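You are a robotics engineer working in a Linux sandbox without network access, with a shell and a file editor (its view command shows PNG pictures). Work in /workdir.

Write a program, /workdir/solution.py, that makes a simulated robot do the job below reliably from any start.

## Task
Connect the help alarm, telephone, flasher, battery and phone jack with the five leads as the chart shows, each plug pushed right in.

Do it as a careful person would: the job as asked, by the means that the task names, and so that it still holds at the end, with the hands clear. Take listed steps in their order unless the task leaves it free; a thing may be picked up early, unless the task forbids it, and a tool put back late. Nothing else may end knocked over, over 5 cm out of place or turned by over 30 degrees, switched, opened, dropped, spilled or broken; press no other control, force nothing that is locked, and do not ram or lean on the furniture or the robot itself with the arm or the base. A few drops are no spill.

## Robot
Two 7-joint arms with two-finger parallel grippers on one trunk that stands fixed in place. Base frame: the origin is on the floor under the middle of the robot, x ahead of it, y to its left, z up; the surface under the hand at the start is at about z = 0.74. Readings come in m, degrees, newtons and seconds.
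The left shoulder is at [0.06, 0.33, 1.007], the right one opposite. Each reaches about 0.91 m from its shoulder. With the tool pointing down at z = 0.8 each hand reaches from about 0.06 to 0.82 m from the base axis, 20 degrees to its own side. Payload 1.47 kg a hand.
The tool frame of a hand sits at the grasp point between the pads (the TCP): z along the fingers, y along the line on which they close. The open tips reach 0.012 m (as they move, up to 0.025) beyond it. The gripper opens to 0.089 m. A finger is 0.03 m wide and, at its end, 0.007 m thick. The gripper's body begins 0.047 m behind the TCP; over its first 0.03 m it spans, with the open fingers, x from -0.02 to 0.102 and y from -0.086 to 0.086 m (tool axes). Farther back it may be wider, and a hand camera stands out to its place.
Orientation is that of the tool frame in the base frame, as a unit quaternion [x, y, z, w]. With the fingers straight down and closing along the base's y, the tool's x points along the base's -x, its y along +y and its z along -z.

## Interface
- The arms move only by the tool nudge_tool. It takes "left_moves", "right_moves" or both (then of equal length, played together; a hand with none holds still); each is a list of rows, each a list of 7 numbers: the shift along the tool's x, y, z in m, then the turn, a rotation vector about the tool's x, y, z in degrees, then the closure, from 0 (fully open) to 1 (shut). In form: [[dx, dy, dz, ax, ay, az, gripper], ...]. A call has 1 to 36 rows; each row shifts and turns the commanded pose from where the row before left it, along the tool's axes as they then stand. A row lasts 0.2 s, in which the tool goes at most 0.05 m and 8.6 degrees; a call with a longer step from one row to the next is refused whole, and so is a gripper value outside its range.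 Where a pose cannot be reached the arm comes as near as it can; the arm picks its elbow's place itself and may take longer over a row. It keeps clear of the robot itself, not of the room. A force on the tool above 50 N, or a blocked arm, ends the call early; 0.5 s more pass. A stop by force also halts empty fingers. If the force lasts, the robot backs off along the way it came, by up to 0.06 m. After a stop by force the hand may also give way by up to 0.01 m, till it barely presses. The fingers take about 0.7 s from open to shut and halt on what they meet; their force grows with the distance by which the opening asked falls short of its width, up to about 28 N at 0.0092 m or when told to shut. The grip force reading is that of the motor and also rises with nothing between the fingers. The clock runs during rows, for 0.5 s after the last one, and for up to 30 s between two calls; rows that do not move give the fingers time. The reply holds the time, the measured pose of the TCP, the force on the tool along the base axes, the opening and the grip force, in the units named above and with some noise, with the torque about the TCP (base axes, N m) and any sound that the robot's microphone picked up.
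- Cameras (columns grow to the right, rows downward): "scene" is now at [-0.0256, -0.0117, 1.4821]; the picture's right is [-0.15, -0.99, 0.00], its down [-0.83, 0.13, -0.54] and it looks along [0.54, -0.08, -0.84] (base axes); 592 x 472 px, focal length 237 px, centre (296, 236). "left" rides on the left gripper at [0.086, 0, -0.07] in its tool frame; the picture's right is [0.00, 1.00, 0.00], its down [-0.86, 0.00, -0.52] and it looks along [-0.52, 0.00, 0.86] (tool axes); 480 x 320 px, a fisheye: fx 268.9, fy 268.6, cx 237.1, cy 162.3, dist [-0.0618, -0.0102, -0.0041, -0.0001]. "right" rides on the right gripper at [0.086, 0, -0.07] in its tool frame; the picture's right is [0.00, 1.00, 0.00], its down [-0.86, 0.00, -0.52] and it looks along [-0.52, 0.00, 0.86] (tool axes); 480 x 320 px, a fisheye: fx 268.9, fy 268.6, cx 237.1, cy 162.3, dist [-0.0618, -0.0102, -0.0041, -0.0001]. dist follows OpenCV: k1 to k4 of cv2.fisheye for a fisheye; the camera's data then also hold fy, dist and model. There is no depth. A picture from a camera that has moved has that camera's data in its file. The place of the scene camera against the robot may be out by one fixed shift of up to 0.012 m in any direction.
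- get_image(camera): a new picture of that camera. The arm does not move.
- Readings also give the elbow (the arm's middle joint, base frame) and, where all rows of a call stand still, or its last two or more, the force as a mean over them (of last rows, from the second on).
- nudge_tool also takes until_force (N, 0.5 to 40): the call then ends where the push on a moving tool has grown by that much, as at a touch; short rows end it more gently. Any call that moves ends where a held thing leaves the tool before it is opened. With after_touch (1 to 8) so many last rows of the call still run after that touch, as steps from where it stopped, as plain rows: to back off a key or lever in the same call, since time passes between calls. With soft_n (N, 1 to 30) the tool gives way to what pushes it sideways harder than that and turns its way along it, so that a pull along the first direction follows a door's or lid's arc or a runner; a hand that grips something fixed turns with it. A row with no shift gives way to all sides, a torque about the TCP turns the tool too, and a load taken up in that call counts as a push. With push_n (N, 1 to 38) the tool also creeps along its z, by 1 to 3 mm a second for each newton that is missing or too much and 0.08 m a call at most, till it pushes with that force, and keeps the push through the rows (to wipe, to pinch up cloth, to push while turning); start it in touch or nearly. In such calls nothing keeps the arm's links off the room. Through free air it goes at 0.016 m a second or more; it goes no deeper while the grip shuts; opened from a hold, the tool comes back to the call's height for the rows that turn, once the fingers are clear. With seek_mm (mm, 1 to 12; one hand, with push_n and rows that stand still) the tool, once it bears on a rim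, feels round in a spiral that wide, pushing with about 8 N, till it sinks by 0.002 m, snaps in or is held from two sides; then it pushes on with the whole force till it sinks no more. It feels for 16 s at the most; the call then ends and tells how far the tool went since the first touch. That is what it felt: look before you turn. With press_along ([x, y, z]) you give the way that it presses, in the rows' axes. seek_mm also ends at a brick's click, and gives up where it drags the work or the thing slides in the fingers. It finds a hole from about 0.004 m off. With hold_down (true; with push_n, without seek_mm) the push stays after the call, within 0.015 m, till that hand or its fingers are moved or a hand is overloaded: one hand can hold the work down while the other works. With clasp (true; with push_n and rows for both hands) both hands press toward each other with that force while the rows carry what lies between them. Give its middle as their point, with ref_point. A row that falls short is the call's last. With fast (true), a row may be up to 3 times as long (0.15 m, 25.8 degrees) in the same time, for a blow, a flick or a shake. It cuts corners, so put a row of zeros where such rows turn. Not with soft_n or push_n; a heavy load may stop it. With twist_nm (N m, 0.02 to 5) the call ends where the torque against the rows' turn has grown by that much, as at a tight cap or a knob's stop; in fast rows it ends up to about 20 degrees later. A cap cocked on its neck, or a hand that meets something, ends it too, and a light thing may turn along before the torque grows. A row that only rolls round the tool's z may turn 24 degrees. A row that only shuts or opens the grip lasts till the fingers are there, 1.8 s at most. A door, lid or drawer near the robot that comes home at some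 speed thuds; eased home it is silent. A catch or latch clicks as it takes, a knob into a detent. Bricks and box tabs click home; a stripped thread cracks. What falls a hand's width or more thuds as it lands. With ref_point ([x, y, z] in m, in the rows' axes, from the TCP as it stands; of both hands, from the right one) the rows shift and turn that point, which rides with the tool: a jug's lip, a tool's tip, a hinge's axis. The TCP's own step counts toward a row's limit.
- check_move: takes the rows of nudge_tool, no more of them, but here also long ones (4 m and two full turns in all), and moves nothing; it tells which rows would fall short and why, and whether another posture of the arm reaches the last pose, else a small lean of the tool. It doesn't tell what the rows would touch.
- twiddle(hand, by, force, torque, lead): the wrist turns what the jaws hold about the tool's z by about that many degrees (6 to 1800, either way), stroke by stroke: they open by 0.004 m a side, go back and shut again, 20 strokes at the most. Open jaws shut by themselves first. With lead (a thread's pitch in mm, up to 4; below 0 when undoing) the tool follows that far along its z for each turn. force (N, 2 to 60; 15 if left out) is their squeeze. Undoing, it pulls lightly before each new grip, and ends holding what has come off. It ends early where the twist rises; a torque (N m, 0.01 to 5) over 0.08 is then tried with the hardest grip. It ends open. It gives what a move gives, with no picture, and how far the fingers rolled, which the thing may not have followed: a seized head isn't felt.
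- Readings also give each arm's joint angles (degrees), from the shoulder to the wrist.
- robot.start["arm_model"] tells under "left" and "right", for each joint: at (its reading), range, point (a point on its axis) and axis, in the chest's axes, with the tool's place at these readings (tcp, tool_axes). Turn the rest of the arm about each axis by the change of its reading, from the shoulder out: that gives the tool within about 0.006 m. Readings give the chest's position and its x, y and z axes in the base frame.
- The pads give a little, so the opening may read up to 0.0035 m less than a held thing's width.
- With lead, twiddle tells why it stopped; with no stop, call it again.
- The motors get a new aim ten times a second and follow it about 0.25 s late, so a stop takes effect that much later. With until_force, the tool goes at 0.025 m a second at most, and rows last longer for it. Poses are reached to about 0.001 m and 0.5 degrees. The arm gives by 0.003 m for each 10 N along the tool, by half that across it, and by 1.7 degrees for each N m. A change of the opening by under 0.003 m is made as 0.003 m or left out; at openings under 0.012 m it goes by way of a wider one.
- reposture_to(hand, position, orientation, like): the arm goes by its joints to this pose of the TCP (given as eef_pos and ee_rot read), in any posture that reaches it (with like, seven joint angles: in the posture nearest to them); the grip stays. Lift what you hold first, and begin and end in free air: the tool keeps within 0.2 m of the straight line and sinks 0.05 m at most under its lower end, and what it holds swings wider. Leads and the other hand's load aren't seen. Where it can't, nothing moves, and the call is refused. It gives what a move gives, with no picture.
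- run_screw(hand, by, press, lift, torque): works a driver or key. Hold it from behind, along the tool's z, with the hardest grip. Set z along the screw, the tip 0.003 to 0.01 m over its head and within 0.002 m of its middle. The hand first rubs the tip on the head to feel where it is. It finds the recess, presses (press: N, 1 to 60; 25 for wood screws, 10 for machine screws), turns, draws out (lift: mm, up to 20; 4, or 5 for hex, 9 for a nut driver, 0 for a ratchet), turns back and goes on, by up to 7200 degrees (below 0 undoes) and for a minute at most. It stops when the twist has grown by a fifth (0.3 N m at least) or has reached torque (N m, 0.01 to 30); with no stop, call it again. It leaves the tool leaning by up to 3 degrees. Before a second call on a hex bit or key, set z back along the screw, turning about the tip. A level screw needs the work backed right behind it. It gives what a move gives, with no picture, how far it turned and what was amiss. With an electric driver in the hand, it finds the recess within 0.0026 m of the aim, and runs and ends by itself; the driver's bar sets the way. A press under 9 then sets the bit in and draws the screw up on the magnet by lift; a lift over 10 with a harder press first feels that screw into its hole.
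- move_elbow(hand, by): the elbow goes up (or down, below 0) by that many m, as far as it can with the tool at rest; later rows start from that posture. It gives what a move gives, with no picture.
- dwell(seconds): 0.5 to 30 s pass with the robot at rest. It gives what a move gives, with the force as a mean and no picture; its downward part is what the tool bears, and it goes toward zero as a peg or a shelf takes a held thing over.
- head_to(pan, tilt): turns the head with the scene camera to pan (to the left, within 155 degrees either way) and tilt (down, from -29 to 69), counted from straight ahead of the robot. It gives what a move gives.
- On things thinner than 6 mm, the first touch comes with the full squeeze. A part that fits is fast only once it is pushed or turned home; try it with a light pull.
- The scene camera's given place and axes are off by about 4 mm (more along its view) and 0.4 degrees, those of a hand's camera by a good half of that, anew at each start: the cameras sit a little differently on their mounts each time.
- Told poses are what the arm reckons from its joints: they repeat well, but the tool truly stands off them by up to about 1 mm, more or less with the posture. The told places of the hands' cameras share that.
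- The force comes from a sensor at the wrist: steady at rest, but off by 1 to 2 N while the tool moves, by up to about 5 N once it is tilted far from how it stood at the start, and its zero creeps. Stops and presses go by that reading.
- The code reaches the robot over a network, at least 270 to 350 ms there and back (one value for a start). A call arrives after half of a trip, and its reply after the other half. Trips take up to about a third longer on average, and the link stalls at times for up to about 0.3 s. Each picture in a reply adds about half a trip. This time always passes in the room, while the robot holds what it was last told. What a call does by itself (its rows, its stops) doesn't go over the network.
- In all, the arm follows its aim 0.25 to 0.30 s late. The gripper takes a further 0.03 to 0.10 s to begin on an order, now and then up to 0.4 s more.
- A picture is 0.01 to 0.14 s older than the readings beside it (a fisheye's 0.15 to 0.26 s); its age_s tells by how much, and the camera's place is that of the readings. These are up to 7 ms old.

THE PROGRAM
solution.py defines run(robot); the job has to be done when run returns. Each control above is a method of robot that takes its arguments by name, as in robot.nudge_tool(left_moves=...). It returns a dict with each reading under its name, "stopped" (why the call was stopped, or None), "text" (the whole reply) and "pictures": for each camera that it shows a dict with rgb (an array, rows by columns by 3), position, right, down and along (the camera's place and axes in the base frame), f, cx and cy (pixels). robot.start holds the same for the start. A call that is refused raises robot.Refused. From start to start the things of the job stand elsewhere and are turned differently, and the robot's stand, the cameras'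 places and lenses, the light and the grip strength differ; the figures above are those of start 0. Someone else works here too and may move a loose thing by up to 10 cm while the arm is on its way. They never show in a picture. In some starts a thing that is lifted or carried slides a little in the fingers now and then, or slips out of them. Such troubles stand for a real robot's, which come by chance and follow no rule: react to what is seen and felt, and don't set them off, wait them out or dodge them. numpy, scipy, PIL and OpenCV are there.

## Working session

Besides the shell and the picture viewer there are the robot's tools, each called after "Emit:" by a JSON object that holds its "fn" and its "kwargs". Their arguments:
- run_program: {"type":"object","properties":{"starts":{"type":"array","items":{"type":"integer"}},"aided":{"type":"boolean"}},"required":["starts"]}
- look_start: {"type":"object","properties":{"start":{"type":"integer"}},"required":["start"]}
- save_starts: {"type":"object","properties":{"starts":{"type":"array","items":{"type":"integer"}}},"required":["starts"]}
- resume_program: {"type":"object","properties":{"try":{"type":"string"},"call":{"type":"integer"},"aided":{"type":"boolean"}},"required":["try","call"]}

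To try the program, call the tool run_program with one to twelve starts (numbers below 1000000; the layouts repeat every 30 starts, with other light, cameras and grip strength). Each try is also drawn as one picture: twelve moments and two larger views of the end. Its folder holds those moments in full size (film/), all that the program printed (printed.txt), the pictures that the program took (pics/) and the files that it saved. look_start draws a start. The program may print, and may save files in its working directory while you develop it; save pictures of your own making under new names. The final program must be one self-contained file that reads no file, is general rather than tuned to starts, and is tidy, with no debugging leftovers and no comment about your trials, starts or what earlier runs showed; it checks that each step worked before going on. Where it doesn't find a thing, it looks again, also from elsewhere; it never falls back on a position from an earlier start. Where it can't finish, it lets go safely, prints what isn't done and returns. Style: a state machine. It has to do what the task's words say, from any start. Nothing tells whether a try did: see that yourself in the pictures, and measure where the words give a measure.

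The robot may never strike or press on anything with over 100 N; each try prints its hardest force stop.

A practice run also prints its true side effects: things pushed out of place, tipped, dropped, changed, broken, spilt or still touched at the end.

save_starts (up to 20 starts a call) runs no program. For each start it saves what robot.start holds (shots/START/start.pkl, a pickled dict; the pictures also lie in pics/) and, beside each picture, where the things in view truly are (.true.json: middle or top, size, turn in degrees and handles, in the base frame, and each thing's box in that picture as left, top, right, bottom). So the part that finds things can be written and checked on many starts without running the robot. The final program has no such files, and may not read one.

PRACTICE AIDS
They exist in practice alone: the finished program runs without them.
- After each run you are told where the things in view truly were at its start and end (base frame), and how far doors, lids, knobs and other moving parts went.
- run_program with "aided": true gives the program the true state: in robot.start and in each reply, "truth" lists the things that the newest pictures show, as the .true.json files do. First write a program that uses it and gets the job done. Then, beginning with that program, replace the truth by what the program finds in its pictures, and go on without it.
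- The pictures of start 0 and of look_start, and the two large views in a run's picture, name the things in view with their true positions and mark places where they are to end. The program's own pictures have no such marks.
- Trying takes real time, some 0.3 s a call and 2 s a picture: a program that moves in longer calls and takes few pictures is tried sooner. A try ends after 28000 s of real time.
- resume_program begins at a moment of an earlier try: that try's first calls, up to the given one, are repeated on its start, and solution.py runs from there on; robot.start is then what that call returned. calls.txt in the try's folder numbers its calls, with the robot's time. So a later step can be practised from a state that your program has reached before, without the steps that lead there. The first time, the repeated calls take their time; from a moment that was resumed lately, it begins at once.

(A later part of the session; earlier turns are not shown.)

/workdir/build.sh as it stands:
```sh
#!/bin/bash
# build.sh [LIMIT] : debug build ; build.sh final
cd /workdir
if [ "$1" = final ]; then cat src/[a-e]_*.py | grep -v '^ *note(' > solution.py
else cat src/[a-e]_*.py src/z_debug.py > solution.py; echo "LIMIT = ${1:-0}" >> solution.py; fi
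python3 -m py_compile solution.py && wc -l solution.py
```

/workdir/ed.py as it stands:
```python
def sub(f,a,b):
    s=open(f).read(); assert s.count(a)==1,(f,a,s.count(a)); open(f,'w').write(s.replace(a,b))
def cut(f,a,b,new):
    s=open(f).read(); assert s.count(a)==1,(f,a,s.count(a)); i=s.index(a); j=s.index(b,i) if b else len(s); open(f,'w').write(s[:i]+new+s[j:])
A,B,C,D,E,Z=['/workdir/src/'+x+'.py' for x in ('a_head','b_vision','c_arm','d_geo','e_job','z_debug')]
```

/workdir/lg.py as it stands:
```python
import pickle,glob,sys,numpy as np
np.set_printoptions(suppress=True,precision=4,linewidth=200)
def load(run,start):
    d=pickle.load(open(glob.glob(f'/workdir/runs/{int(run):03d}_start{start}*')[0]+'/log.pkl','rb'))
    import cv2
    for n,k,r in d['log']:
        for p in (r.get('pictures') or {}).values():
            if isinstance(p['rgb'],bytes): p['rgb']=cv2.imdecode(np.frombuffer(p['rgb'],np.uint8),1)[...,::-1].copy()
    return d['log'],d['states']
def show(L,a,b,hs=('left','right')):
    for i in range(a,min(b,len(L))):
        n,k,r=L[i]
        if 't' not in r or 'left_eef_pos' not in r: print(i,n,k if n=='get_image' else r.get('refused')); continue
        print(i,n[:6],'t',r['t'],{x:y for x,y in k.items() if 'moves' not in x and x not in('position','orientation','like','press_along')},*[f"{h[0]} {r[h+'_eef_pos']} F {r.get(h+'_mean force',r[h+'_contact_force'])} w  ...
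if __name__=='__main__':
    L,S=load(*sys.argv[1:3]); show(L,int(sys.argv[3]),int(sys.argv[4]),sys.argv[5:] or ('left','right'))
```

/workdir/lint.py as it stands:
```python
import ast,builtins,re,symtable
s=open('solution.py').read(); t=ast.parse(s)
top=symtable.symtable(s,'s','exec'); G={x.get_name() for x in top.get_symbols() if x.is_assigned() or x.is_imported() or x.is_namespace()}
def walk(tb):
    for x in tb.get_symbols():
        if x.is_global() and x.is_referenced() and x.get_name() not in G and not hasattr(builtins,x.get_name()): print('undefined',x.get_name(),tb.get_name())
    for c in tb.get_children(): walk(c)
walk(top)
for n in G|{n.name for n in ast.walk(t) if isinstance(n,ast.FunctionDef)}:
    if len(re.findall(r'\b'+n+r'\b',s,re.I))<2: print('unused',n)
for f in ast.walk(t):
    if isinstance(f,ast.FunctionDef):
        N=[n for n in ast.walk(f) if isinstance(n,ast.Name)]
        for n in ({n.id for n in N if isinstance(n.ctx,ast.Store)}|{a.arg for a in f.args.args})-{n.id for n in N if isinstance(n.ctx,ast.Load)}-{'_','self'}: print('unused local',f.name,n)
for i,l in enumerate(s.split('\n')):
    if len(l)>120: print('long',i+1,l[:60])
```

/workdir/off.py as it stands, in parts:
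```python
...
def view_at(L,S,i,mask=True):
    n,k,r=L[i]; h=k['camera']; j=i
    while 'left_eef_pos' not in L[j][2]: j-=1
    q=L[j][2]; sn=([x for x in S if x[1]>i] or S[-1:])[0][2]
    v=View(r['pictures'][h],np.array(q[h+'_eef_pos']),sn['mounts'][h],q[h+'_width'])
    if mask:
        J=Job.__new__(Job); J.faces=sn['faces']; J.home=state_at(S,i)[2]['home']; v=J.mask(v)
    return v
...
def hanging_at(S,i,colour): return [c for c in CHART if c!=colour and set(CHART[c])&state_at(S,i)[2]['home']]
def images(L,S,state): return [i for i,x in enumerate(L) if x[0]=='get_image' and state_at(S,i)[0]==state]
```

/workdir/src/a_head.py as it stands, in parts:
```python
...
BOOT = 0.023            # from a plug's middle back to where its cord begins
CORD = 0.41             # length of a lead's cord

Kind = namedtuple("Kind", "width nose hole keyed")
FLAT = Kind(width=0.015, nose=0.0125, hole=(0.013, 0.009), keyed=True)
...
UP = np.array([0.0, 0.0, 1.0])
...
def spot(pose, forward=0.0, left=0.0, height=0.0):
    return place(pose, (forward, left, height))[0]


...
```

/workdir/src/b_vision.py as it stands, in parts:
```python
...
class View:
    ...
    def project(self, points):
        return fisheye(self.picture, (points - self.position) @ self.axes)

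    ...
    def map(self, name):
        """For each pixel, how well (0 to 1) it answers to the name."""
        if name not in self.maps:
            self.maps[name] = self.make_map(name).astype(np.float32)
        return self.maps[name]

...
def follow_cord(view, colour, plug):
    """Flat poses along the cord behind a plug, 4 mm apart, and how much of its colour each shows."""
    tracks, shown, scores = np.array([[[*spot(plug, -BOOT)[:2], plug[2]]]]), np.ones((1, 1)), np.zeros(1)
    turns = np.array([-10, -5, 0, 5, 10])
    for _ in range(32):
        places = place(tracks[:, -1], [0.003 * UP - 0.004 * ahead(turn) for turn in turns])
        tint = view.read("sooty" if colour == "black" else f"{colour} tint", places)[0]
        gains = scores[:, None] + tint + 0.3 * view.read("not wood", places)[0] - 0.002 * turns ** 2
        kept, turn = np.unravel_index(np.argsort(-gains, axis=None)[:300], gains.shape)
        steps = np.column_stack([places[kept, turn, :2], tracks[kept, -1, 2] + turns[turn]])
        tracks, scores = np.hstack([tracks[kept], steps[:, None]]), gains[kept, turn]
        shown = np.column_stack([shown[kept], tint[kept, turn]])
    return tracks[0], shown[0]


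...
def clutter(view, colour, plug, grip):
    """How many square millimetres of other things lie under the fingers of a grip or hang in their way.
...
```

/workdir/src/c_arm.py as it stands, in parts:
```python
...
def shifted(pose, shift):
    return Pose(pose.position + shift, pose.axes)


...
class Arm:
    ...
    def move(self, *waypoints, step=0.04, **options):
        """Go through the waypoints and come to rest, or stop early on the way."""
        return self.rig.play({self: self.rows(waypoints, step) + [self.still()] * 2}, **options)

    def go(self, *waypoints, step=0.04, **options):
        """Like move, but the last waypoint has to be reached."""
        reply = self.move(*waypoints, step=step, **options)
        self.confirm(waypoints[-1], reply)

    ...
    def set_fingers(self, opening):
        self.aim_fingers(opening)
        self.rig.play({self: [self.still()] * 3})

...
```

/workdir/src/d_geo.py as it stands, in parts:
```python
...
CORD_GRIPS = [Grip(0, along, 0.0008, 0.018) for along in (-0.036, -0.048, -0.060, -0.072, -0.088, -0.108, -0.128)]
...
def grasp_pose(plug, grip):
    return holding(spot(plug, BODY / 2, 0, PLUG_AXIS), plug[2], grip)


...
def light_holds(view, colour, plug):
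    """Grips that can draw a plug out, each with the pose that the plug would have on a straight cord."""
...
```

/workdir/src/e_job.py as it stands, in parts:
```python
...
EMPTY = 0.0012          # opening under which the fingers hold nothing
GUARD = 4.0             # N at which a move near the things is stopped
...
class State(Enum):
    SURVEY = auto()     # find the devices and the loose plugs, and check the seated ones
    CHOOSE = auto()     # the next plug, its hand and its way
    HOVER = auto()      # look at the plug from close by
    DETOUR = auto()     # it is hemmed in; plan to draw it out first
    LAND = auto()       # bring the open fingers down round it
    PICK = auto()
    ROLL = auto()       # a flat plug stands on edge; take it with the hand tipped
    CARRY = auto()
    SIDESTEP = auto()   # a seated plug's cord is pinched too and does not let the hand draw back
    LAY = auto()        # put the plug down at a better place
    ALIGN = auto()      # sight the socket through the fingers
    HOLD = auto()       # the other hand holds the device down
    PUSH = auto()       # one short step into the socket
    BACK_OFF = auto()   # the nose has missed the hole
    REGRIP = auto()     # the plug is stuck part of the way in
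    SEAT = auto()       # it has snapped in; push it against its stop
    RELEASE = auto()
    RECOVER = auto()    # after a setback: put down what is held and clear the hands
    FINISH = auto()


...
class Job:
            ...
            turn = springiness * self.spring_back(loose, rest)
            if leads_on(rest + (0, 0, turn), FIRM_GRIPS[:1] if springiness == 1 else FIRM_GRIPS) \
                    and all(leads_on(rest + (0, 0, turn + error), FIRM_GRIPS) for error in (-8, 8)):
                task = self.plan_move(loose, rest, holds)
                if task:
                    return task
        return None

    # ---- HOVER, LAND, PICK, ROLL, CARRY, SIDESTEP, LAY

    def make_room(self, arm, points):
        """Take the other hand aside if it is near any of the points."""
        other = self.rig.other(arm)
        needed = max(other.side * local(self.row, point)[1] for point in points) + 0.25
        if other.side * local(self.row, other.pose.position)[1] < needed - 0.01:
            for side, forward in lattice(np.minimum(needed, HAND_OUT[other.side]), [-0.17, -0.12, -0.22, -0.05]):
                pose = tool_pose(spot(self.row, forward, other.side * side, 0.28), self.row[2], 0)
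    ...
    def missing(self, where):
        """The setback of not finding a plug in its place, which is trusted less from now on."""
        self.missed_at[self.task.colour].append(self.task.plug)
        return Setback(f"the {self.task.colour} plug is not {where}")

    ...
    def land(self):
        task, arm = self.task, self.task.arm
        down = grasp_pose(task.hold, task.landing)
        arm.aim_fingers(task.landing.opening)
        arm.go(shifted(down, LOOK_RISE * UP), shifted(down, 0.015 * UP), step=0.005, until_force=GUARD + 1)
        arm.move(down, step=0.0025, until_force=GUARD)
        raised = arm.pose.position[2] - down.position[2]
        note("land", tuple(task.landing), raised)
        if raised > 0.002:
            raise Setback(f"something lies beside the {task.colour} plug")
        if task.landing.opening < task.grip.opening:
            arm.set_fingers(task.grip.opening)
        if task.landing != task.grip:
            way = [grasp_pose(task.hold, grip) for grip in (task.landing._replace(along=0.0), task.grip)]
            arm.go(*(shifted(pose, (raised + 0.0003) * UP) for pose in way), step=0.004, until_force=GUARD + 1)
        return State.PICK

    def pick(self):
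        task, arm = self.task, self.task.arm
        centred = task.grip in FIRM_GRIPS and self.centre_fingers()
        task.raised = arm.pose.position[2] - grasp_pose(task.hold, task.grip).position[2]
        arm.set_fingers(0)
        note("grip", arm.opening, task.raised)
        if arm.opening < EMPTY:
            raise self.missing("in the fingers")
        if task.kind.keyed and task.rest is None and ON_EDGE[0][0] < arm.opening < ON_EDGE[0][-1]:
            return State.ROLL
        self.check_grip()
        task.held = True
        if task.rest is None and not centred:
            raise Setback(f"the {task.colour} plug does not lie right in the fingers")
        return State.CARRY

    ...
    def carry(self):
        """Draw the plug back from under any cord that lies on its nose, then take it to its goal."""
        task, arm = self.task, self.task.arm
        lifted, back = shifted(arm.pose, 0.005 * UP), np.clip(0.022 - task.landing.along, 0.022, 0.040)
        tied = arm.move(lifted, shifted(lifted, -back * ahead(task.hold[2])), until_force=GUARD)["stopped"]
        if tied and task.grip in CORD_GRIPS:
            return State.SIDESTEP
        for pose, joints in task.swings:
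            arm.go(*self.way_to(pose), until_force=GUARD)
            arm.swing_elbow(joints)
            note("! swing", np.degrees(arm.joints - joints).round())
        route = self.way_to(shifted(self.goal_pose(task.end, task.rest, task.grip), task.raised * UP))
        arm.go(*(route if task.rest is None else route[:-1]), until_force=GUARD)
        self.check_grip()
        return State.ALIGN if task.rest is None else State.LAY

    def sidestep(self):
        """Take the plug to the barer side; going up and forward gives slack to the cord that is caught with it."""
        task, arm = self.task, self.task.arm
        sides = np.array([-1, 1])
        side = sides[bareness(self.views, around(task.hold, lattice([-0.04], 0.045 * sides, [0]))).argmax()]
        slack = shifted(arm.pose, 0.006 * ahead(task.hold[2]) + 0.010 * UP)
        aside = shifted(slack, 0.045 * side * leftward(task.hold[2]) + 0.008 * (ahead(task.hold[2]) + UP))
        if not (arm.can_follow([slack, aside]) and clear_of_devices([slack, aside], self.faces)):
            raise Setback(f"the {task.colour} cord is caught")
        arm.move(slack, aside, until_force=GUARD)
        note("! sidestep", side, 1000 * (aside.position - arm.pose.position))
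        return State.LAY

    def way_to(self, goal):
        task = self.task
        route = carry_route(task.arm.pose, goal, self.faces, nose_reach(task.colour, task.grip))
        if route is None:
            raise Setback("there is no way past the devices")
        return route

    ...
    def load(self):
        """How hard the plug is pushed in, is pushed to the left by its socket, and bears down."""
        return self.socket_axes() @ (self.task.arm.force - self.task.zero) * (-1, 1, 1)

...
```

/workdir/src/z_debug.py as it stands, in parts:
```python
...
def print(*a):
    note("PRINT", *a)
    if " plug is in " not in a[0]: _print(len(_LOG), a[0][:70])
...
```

View /workdir/v/a.png

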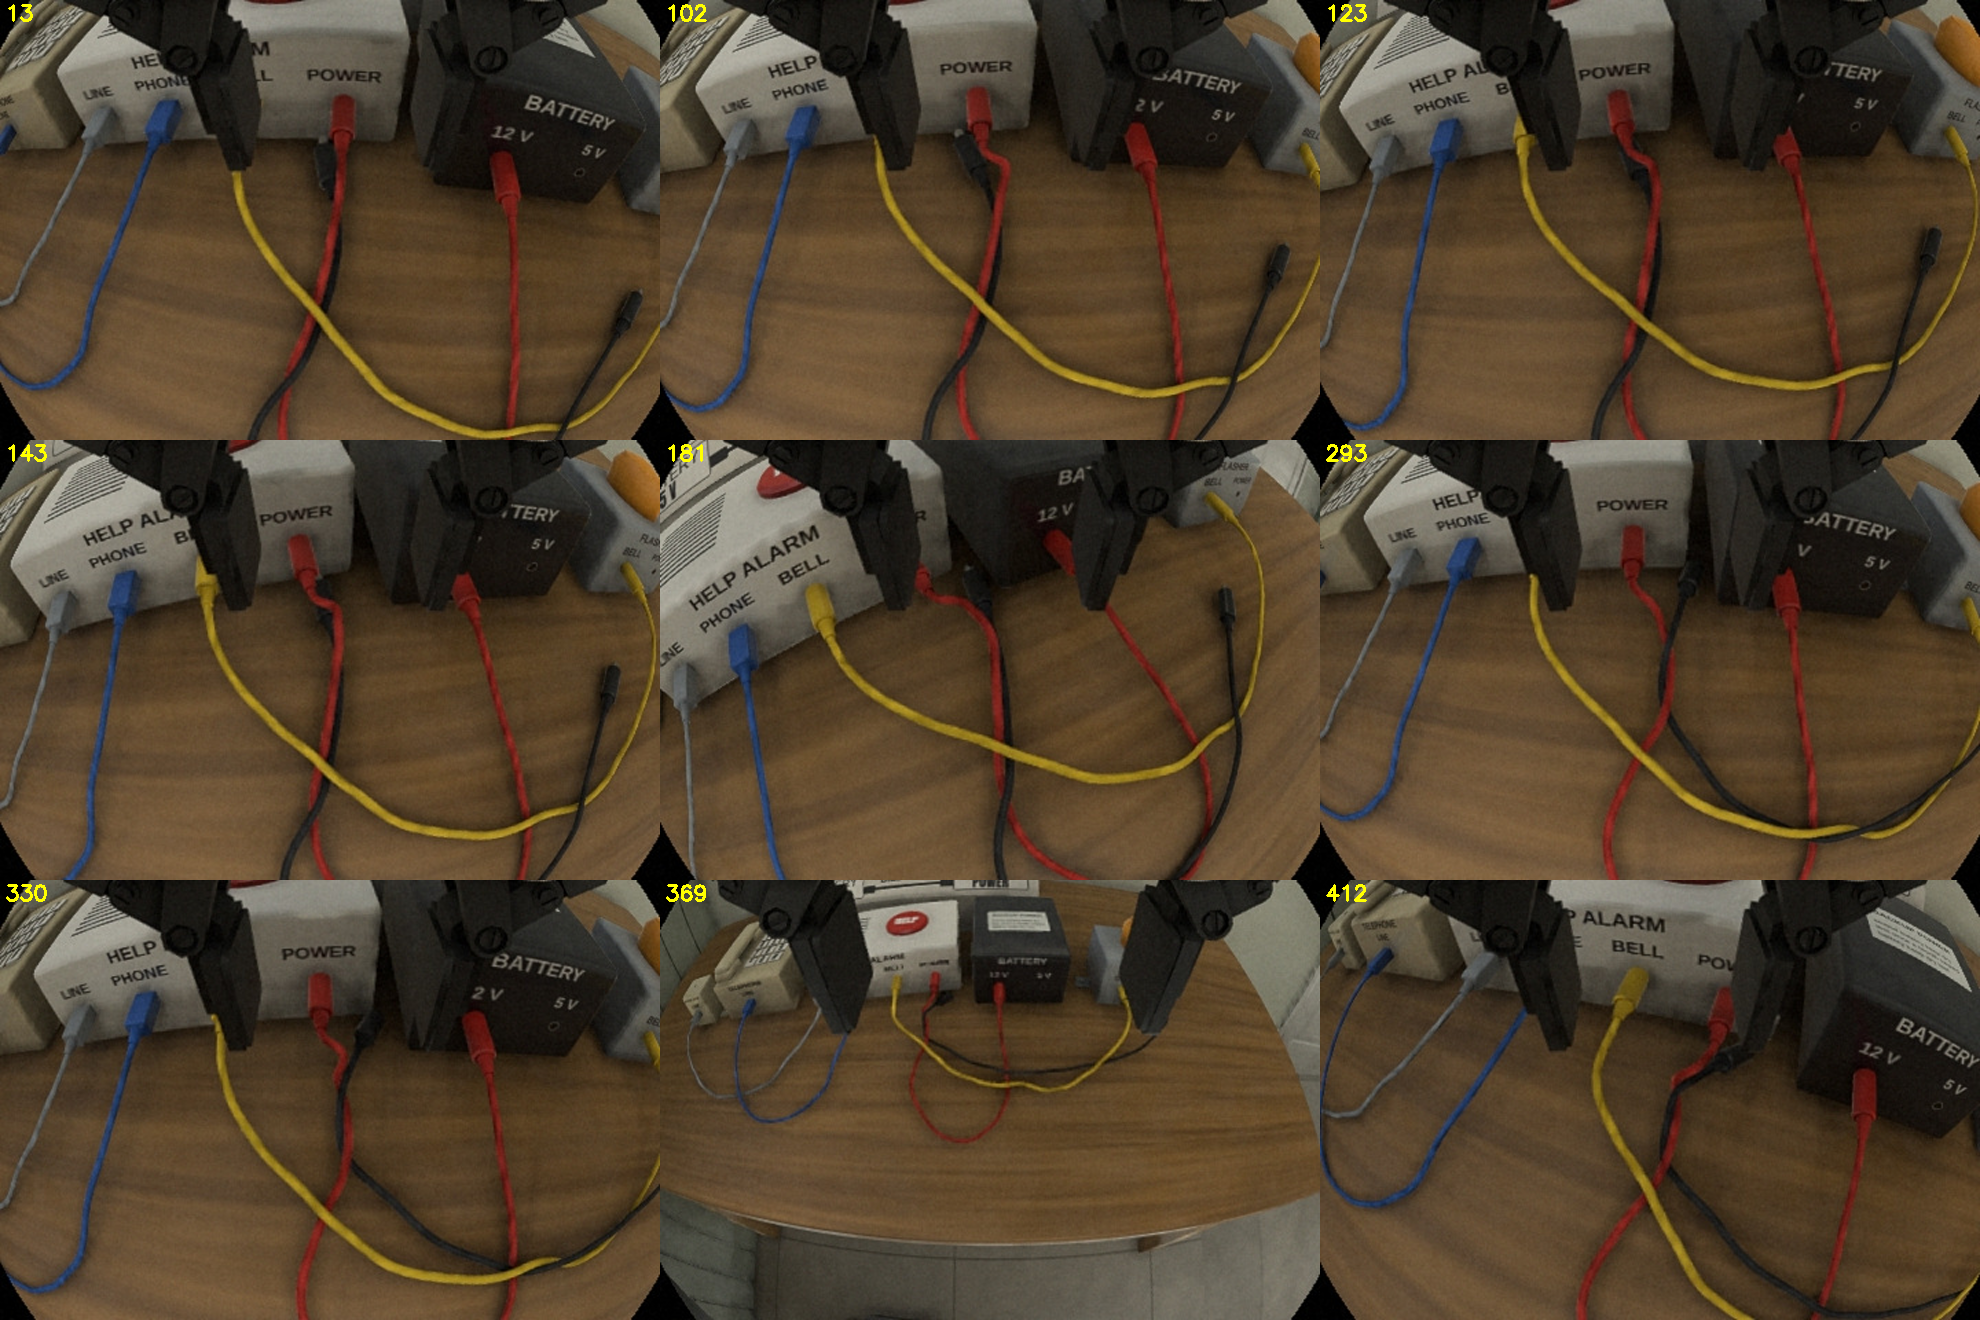

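```bash
cd /workdir; cat off.py | head -60; cat > ev30.py <<'E'
from off import *
import cv2
ims=[]
for a in sys.argv[1:]:
    r,s,cs=a.split(':'); L,S=load(r,s)
    for i in map(int,cs.split(',')):
        while L[i][0]!='get_image': i-=1
        v=view_at(L,S,i); sn=[x for x in S if x[1]>i][0][2]; t=sn['task']
        cord,shown=follow_cord(v,t['colour'],t['plug'])
        im=cv2.resize(cv2.cvtColor(v.picture['rgb'],cv2.COLOR_RGB2BGR),None,fx=1.35,fy=1.35,interpolation=cv2.INTER_CUBIC)
        im=(255*(im/255)**0.7).astype('uint8')
        for p,sh in zip(cord,shown):
            q=v.project(spot(p,height=0.003))*1.35; cv2.circle(im,(int(q[0]),int(q[1])),1,(0,255,0) if sh>0.35 else (255,0,255),-1)
        im=im[::-1,::-1].copy(); cv2.putText(im,'%s %d'%(s,i),(5,20),0,0.6,(0,255,255),2); ims.append(im)
        print(s,i,[(int(h[1].along*1000),int(clutter(v,t['colour'],*h))) for h in light_holds(v,t['colour'],t['plug'])[3:]])
while len(ims)%3: ims.append(ims[0]*0)
cv2.imwrite('v/a.png',np.vstack([np.hstack(ims[i:i+3]) for i in range(0,len(ims),3)]))
E
./build.sh 0; OMP_NUM_THREADS=1 python3 ev30.py 35:178:13,181,293,330,412 31:178:875
```

```text
from lg import *
import cv2,time
def note(*a): pass
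for f in ('a_head','b_vision','c_arm','d_geo','e_job'): exec(open(f'/workdir/src/{f}.py').read())
def state_at(S,i): return [x for x in S if x[1]<=i][-1]
def view_at(L,S,i,mask=True):
    n,k,r=L[i]; h=k['camera']; j=i
    while 'left_eef_pos' not in L[j][2]: j-=1
    q=L[j][2]; sn=([x for x in S if x[1]>i] or S[-1:])[0][2]
    v=View(r['pictures'][h],np.array(q[h+'_eef_pos']),sn['mounts'][h],q[h+'_width'])
    if mask:
        J=Job.__new__(Job); J.faces=sn['faces']; J.home=state_at(S,i)[2]['home']; v=J.mask(v)
    return v
def loose(L,i,colour):
    return [np.array([*t['centre'][:2],t['yaw']+90]) for t in L[i][2].get('truth',[]) if t['name']==colour+' plug' and t['centre'][2]<0.76]
def hanging_at(S,i,colour): return [c for c in CHART if c!=colour and set(CHART[c])&state_at(S,i)[2]['home']]
def images(L,S,state): return [i for i,x in enumerate(L) if x[0]=='get_image' and state_at(S,i)[0]==state]
2060 solution.py
178 13 [(-36, 304), (-48, 336), (-60, 416), (-72, 493), (-88, 599), (-108, 255), (-128, 155)]
178 181 [(-36, 235), (-48, 263), (-60, 279), (-72, 339), (-88, 552), (-108, 454), (-128, 189)]
178 293 [(-36, 229), (-48, 172), (-60, 166), (-72, 204)]
178 330 [(-36, 218), (-48, 167), (-60, 168), (-72, 269)]
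178 412 [(-36, 233), (-48, 178), (-60, 278), (-72, 459)]
178 875 [(-36, 287), (-48, 402), (-60, 447), (-72, 407), (-88, 81), (-108, 128), (-128, 196)]
```

View /workdir/v/a.png

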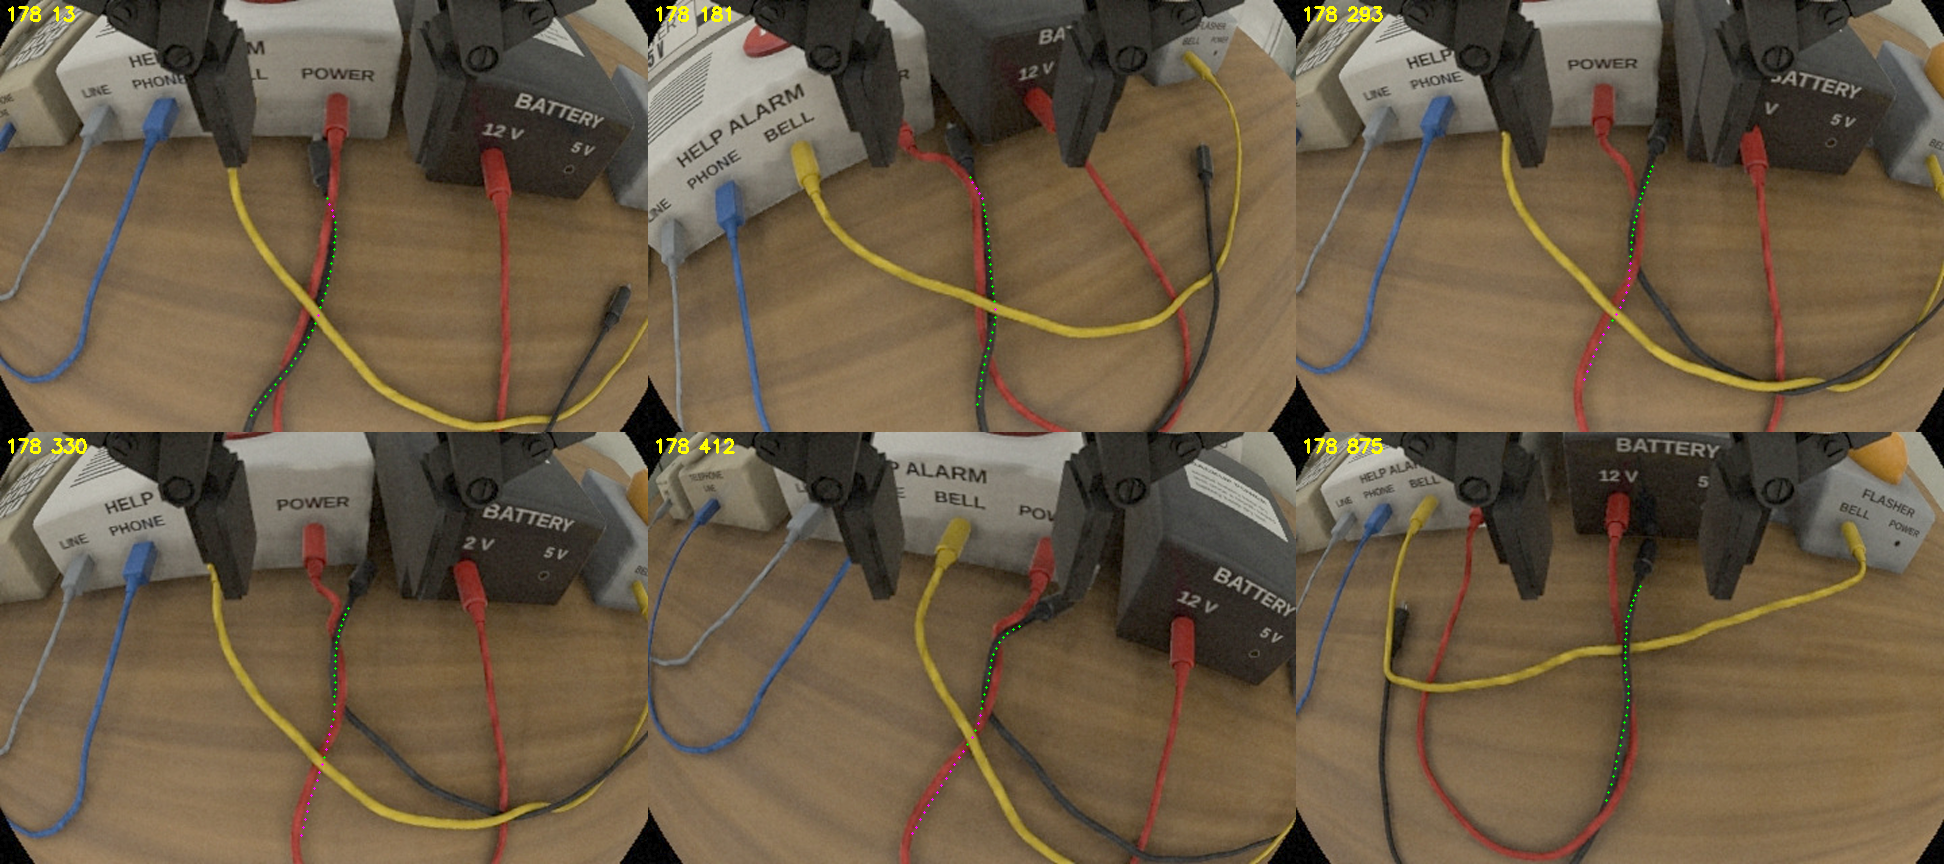

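```bash
cd /workdir; python3 - <<'E'
from ed import *
cut(B,"        kept, turn = np.unravel_index(np.argsort(-gains","    return tracks[0], shown[0]","""        steps = np.dstack([places[..., :2], tracks[:, -1, 2:] + turns]).reshape(-1, 3)
        order = np.argsort(-gains, axis=None)
        _, distinct = np.unique(np.round(steps[order] / (0.001, 0.001, 5)), axis=0, return_index=True)
        kept = order[np.sort(distinct)[:1000]]
        tracks, scores = np.hstack([tracks[kept // len(turns)], steps[kept, None]]), gains.flat[kept]
        shown = np.column_stack([shown[kept // len(turns)], tint.flat[kept]])
""")
cut(E,"    def sidestep(self):","    def way_to(self, goal):",'''    def repinch(self):
        """Put both cords down again and take only the upper one."""
        task, arm = self.task, self.task.arm
        down = shifted(grasp_pose(task.hold, task.grip), 0.001 * UP)
        arm.move(down, step=0.004, until_force=GUARD + 2)
        arm.set_fingers(0.012)
        task.held = False
        arm.go(shifted(down, (CORD_WIDTH - 0.001) * UP))
        return State.PICK

''')
sub(E,"""        if tied and task.grip in CORD_GRIPS:
            return State.SIDESTEP
""","""        if tied and task.grip in CORD_GRIPS and task.raised < CORD_WIDTH / 2:
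            return State.REPINCH
""")
sub(E,"    SIDESTEP = auto()   # a seated","    REPINCH = auto()    # a seated")
sub(E,"CARRY, SIDESTEP, LAY","CARRY, REPINCH, LAY")
sub(A,"""CORD = 0.41             # length of a lead's cord
""","""CORD = 0.41             # length of a lead's cord
CORD_WIDTH = 0.0036
""")
sub(E,"""        if raised > 0.002:
            raise Setback""","""        if task.grip in CORD_GRIPS and 0.002 < raised < CORD_WIDTH:     # the cord may lie across another
            arm.go(shifted(down, CORD_WIDTH * UP))
        elif raised > 0.002:
            raise Setback""")
sub(E,"""        if arm.opening < EMPTY:
            raise self.missing("in the fingers")""","""        if arm.opening < EMPTY and task.raised < 0.0025:
            raise self.missing("in the fingers")""")
E
./build.sh 0; time OMP_NUM_THREADS=1 python3 ev30.py 35:178:293,330,412 27:124:555,641 27:128:375 27:129:400 29:141:385 31:162:275
```

```text
2062 solution.py
178 293 [(-36, 232), (-48, 184), (-60, 176), (-72, 210), (-88, 298), (-108, 224), (-128, 292)]
178 330 [(-36, 215), (-48, 176), (-60, 177), (-72, 233), (-88, 229), (-108, 0), (-128, 13)]
178 412 [(-36, 243), (-48, 185), (-60, 267), (-72, 429), (-88, 305), (-108, 15), (-128, 0)]
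124 555 [(-36, 226), (-48, 207), (-60, 228), (-72, 258), (-88, 154), (-108, 1), (-128, 0)]
124 641 [(-36, 274), (-48, 239), (-60, 246), (-72, 265), (-88, 167), (-108, 3)]
128 375 [(-36, 237), (-48, 329), (-60, 345), (-72, 307), (-88, 244), (-108, 285), (-128, 271)]
129 400 [(-36, 200), (-48, 250), (-60, 251), (-72, 211), (-88, 60), (-108, 4), (-128, 16)]
141 385 [(-36, 305), (-48, 367), (-60, 334), (-72, 179), (-88, 19), (-108, 0), (-128, 0)]
162 275 [(-36, 15), (-48, 1), (-60, 61), (-72, 164), (-88, 238), (-108, 191)]
real	0m4.219s
user	0m3.946s
sys	0m0.111s
```

View /workdir/v/a.png

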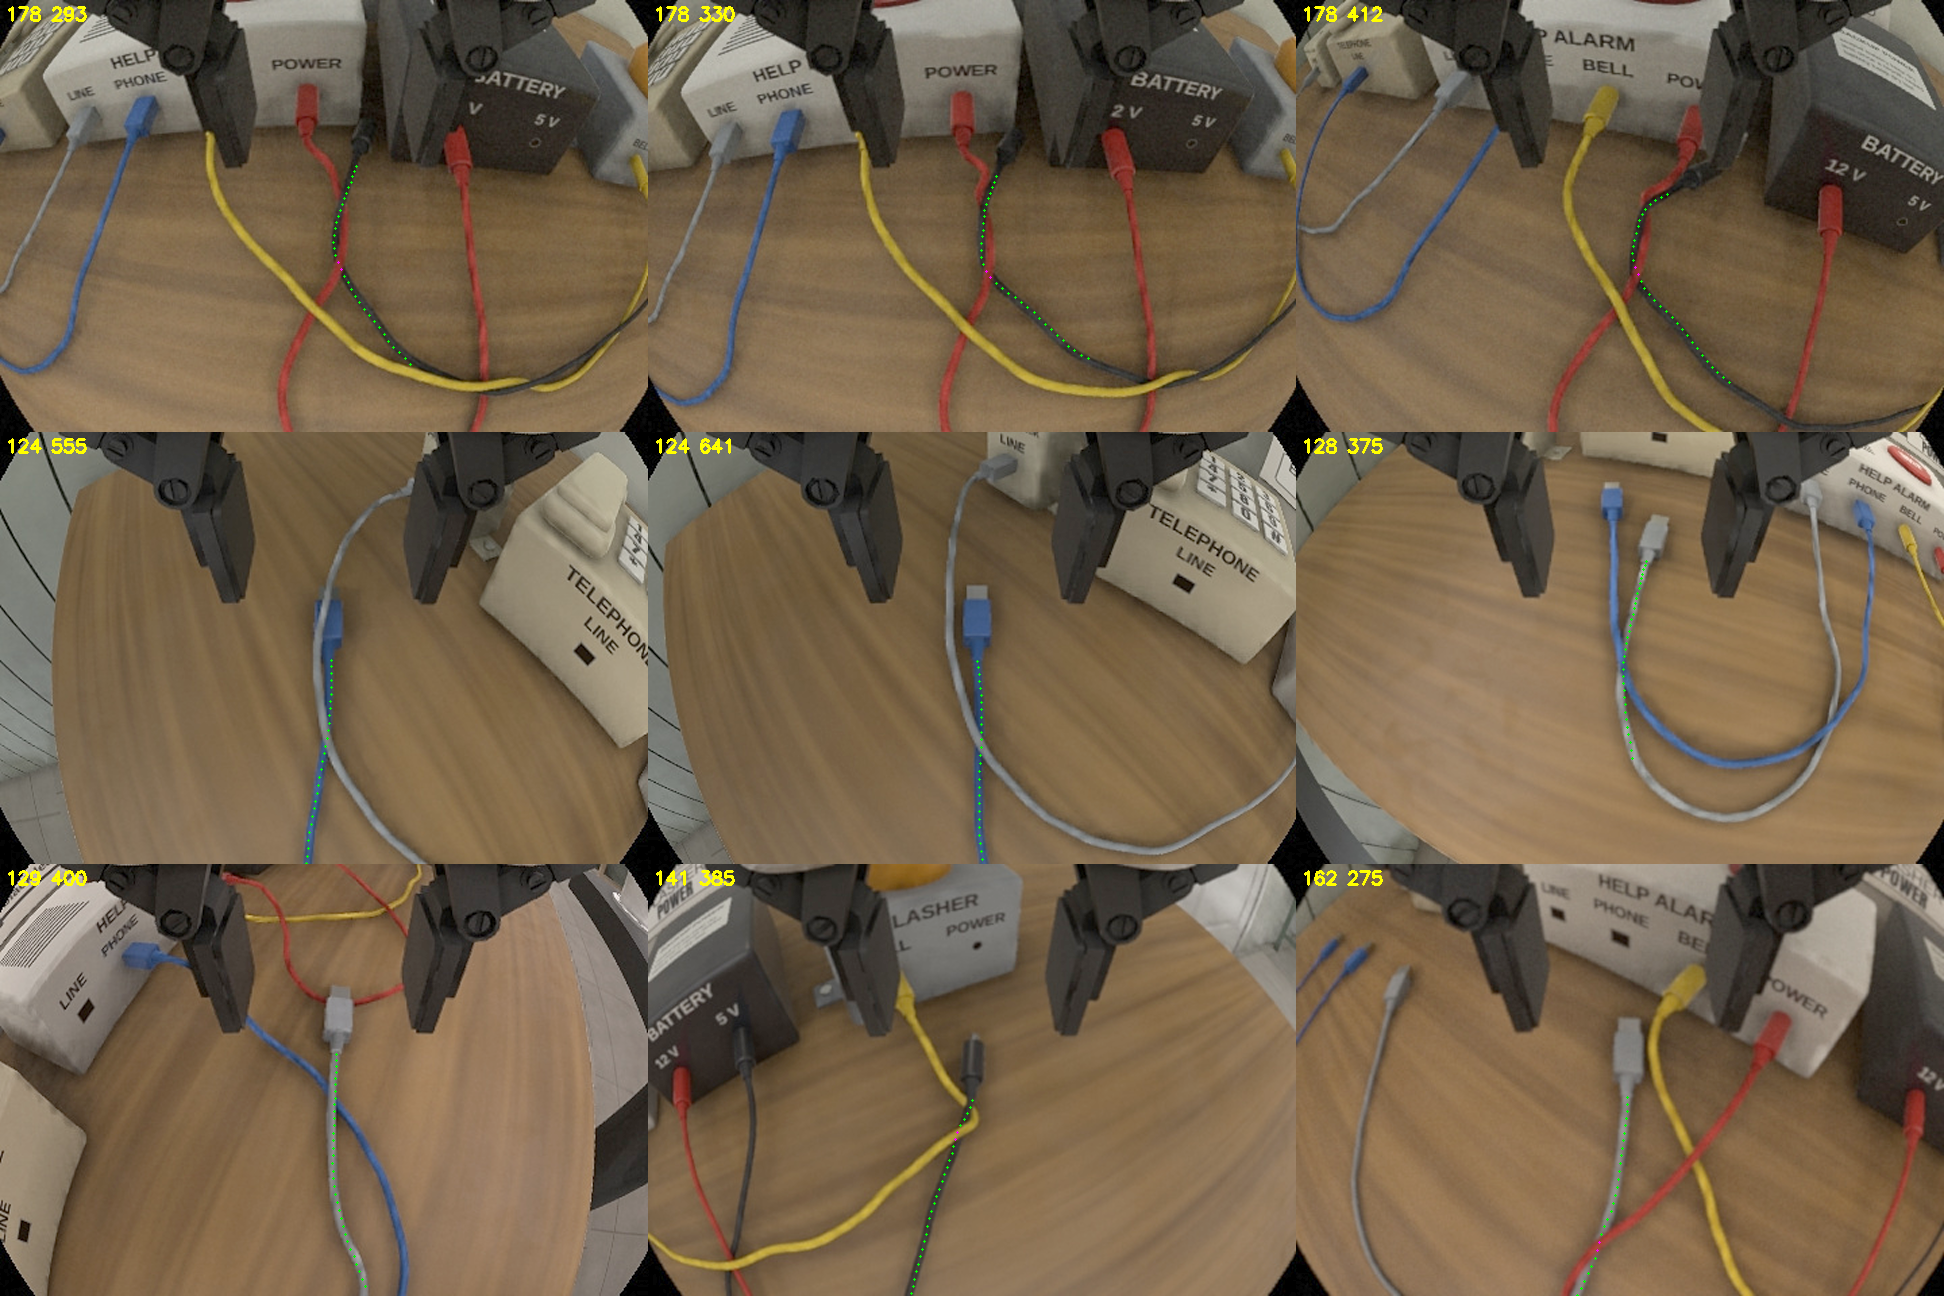

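```bash
cd /workdir; python3 - <<'E'
from ed import *
sub(E,"arm.opening < EMPTY and task.raised < 0.0025:","arm.opening < EMPTY and task.grip not in CORD_GRIPS:")
E
python3 mkres.py 31 178 679 "J.task=None; J.tries['flasher','POWER']=7; J.tries['battery','5 V']=0; J.seen_at['black']=[np.array([0.701,-0.027,20.])]; globals().update(TRIES=13)" 0
```

```text
2062 solution.py
```

Emit:
{"fn": "resume_program", "kwargs": {"try": "031_start178", "call": 679}}

```text
start 178: the program ran to its end; ended at 2473 s after 299 calls; force stops 0; side effects: none; picture: runs/036_start178/film.png
truly, at the start (base frame, m): grey lead middle [0.452, 0.128, 0.743]; grey plug middle [0.567, 0.196, 0.746], turned -81.0 degrees; grey plug middle [0.579, 0.095, 0.747], turned -76.0 degrees; blue lead middle [0.436, 0.25, 0.743]; blue plug middle [0.527, 0.345, 0.746], turned -65.0 degrees; blue plug middle [0.57, 0.255, 0.746], turned -66.0 degrees; yellow lead middle [0.603, -0.281, 0.743]; yellow plug middle [0.735, -0.267, 0.746], turned -106.0 degrees; yellow plug middle [0.708, -0.363, 0.746], turned -106.0 degrees; red lead middle [0.504, 0.025, 0.743]; red plug middle [0.628, 0.071, 0.746], turned -93.0 degrees; red plug middle [0.622, -0.031, 0.746], turned -94.0 degrees; black lead middle [0.508, -0.041, 0.744]; black plug middle [0.626, 0.015, 0.746], turned -87.0 degrees; black plug middle [0.632, -0.085, 0.746], turned -87.0 degrees; big button telephone middle [0.72, 0.274, 0.795], turned -78.0 degrees
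truly, at the end (base frame, m): grey lead middle [0.54, 0.236, 0.756]; grey plug middle [0.605, 0.398, 0.776], turned -78.0 degrees; grey plug middle [0.669, 0.122, 0.776], turned -76.0 degrees; blue lead middle [0.547, 0.136, 0.756]; blue plug middle [0.635, 0.256, 0.776], turned -78.0 degrees; blue plug middle [0.684, 0.072, 0.776], turned -75.0 degrees; yellow lead middle [0.637, -0.12, 0.764]; yellow plug middle [0.699, 0.022, 0.776], turned -74.0 degrees; yellow plug middle [0.75, -0.279, 0.776], turned -78.0 degrees; red lead middle [0.62, -0.141, 0.759]; red plug middle [0.711, -0.029, 0.776], turned -72.0 degrees; red plug middle [0.705, -0.119, 0.776], turned -77.0 degrees; black lead middle [0.64, -0.237, 0.77]; black plug middle [0.718, -0.173, 0.776], turned -76.0 degrees; black plug middle [0.76, -0.334, 0.776], turned -80.0 degrees; backup power pack middle [0.802, -0.124, 0.784], turned -77.0 degrees
39 LAND: the right hand did not get where it was sent (stopped in row 15 
58 LAND: the right hand did not get where it was sent (stopped in row 15 
84 CARRY: the left hand did not get where it was sent (stopped in row 5 (
110 LAND: the right hand did not get where it was sent (stopped in row 11 
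134 HOVER: the black plug is not where it was seen
245 PICK: the black plug does not lie right in the fingers
home 10 calls 300 real 1938
```

```bash
cd /workdir; python3 sbk.py 36 178; grep -c REPINCH runs/036_start178/notes.txt
```

```text
===== 178
9 black/bat r (0.702 -0.027 18)>(0.596 0.003 14) H[[20:2,00:95,-0.13 153,-0.11 245,36:310,48:330,25:346,60:397,72:460,88:587]] L-130/3.0 G3.2 LAY
31 black/bat r (0.596 -0.052 -6)> [274 411 198 474 522 554 146 514 342 117 242 0 252] L54/0.7 *39 LAND: the right hand did not get w !clinging
50 black/bat r (0.601 -0.049 -21)> [588 550 599 468 379 318 520 292 277 411 173 0 387] L54/-0.3 *58 LAND: the right hand did not get w !clinging
69 black/bat r (0.601 -0.042 -13)> 73 black/bat l (0.604 -0.044 -13)>(0.596 0.026 13) H[[20:7,88:0,-0.11 0,72:38,-0.13 0,00:112,60:141,48:213,25:248,36:286]] L20/0.7 G12.8 *84 CARRY: the left hand did not get w !clinging
99 black/bat r (0.596 -0.007 -10)> [420 450 335 470 487 476 269 461 538 236 230 32 351] L54/0.7 *110 LAND: the right hand did not get w !clinging
129 black/bat r (0.517 0.074 -45)> *134 HOVER: the black plug is not where
159 black/fla r (0.702 -0.131 -4)>(0.646 -0.236 -2) H[[00:10,20:2,25:154,72:150,88:178,-0.11 217,60:256,-0.13 226,48:384,36:418]] L-72/3.3 G2.8 LAY
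211 black/bat r (0.682 -0.116 13)>(0.625 -0.298 42) H[[00:18,25:8,-0.11 0,20:18,-0.13 1,88:89,36:351,72:410,60:636,48:644]] L-110/-0.3 G3.6 LAY
231 black/bat r (0.613 -0.265 -48)> [361 342 320 295 254 197 256 164 165 222 116 0 133] L54/0.1 G12.8 *245 PICK: the black plug does not lie 
0
```

```bash
cd /workdir; mkdir -p bak/src_036; cp src/* bak/src_036/; python3 - <<'E'
from lg import *
import cv2
L,S=load('36','178')
idx=[i for i in range(len(L)) if 'right' in (L[i][2].get('pictures') or {}) and L[i][0]=='get_image']
def last(c): return max(i for i in idx if i<c)
ims=[]
for c in (36,55,105,164,236,300):
    i=last(c); im=cv2.cvtColor(L[i][2]['pictures']['right']['rgb'],cv2.COLOR_RGB2BGR)[::-1,::-1].copy(); im=cv2.resize(im,(600,400),interpolation=cv2.INTER_CUBIC); cv2.putText(im,str(i),(5,20),0,0.7,(0,255,255),2); ims.append(im)
cv2.imwrite('v/a.png',np.vstack([np.hstack(ims[i:i+3]) for i in range(0,len(ims),3)]))
E
```

```text
(no output)
```

View /workdir/v/a.png

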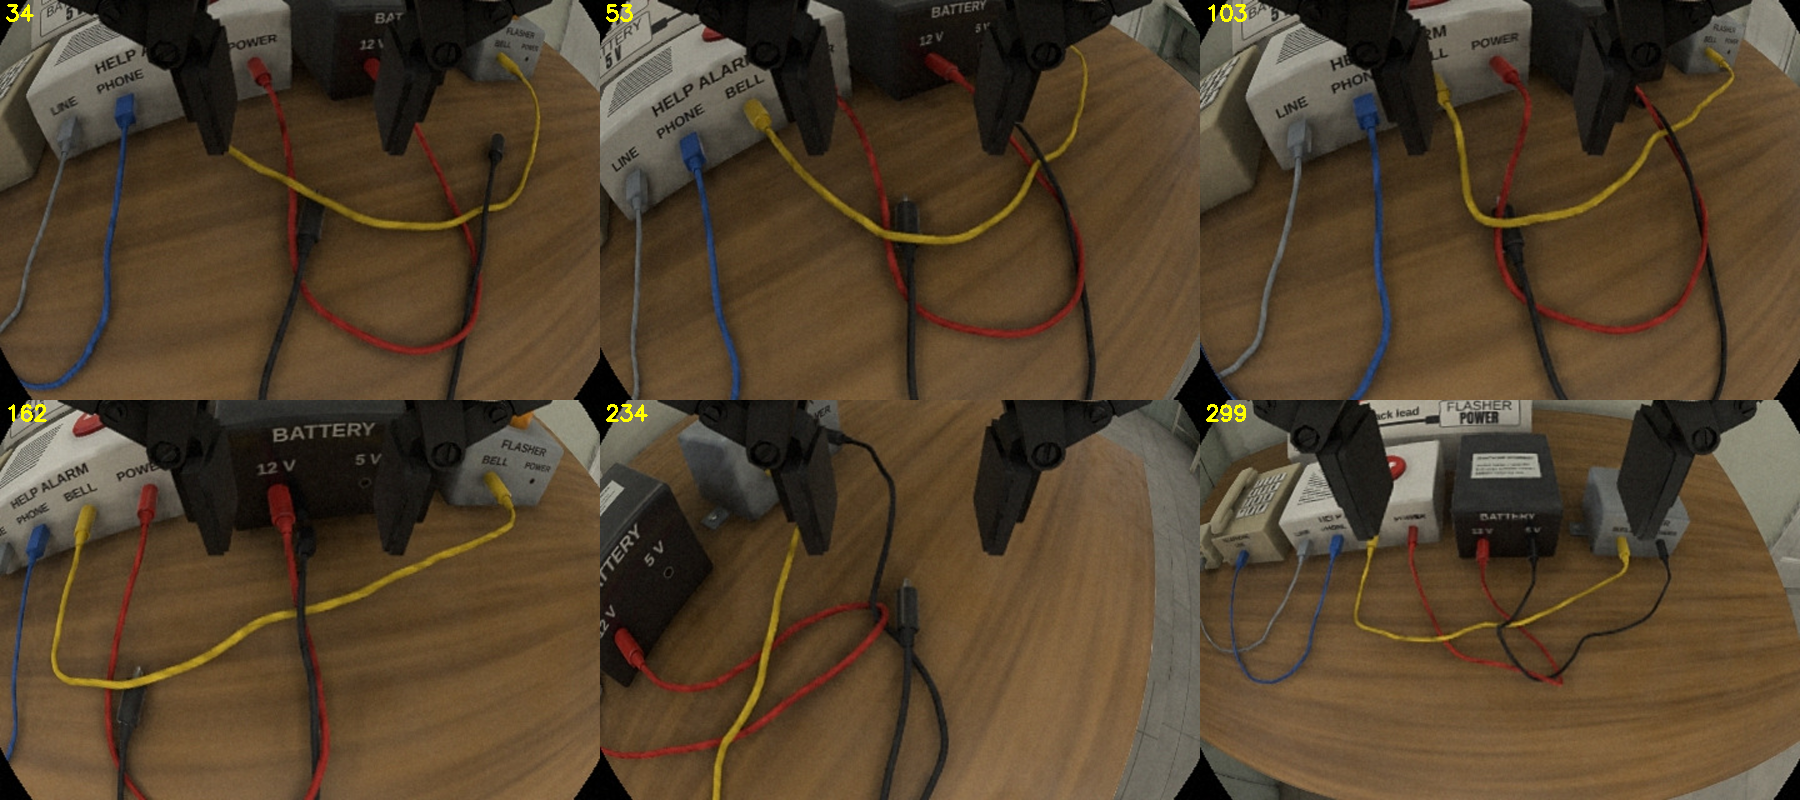

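```bash
cd /workdir; ./build.sh final; python3 lint.py; ./build.sh 0; OMP_NUM_THREADS=1 timeout 500 python3 st12.py 2>&1 | tail -5 | cut -c1-200
```

```text
1979 solution.py
2062 solution.py
19  00000000 yBE:R kPO:R k5 :R yBE:R> r12:R rPO:R gLI:L bPH:L bLI:L> gLI:L 4s
21  00000000 kPO:R k5 :R r12:R! rPO:R gLI:L yBE:R yBE:R bPH:L gLI:L> bLI:L 6s
26  00000000 gLI:L bLI:L yBE:R> yBE:R kPO:R k5 :R r12:R rPO:L bPH:L gLI:L 4s
27  00000000 yBE:R kPO:R k5 :R r12:R gLI:L rPO:L yBE:R bPH:L> gLI:L> bLI:L 13s
28  00000000 r12:R yBE:R> yBE:R kPO:R k5 :R rPO:R gLI:L bPH:L bLI:L gLI:L 8s
```

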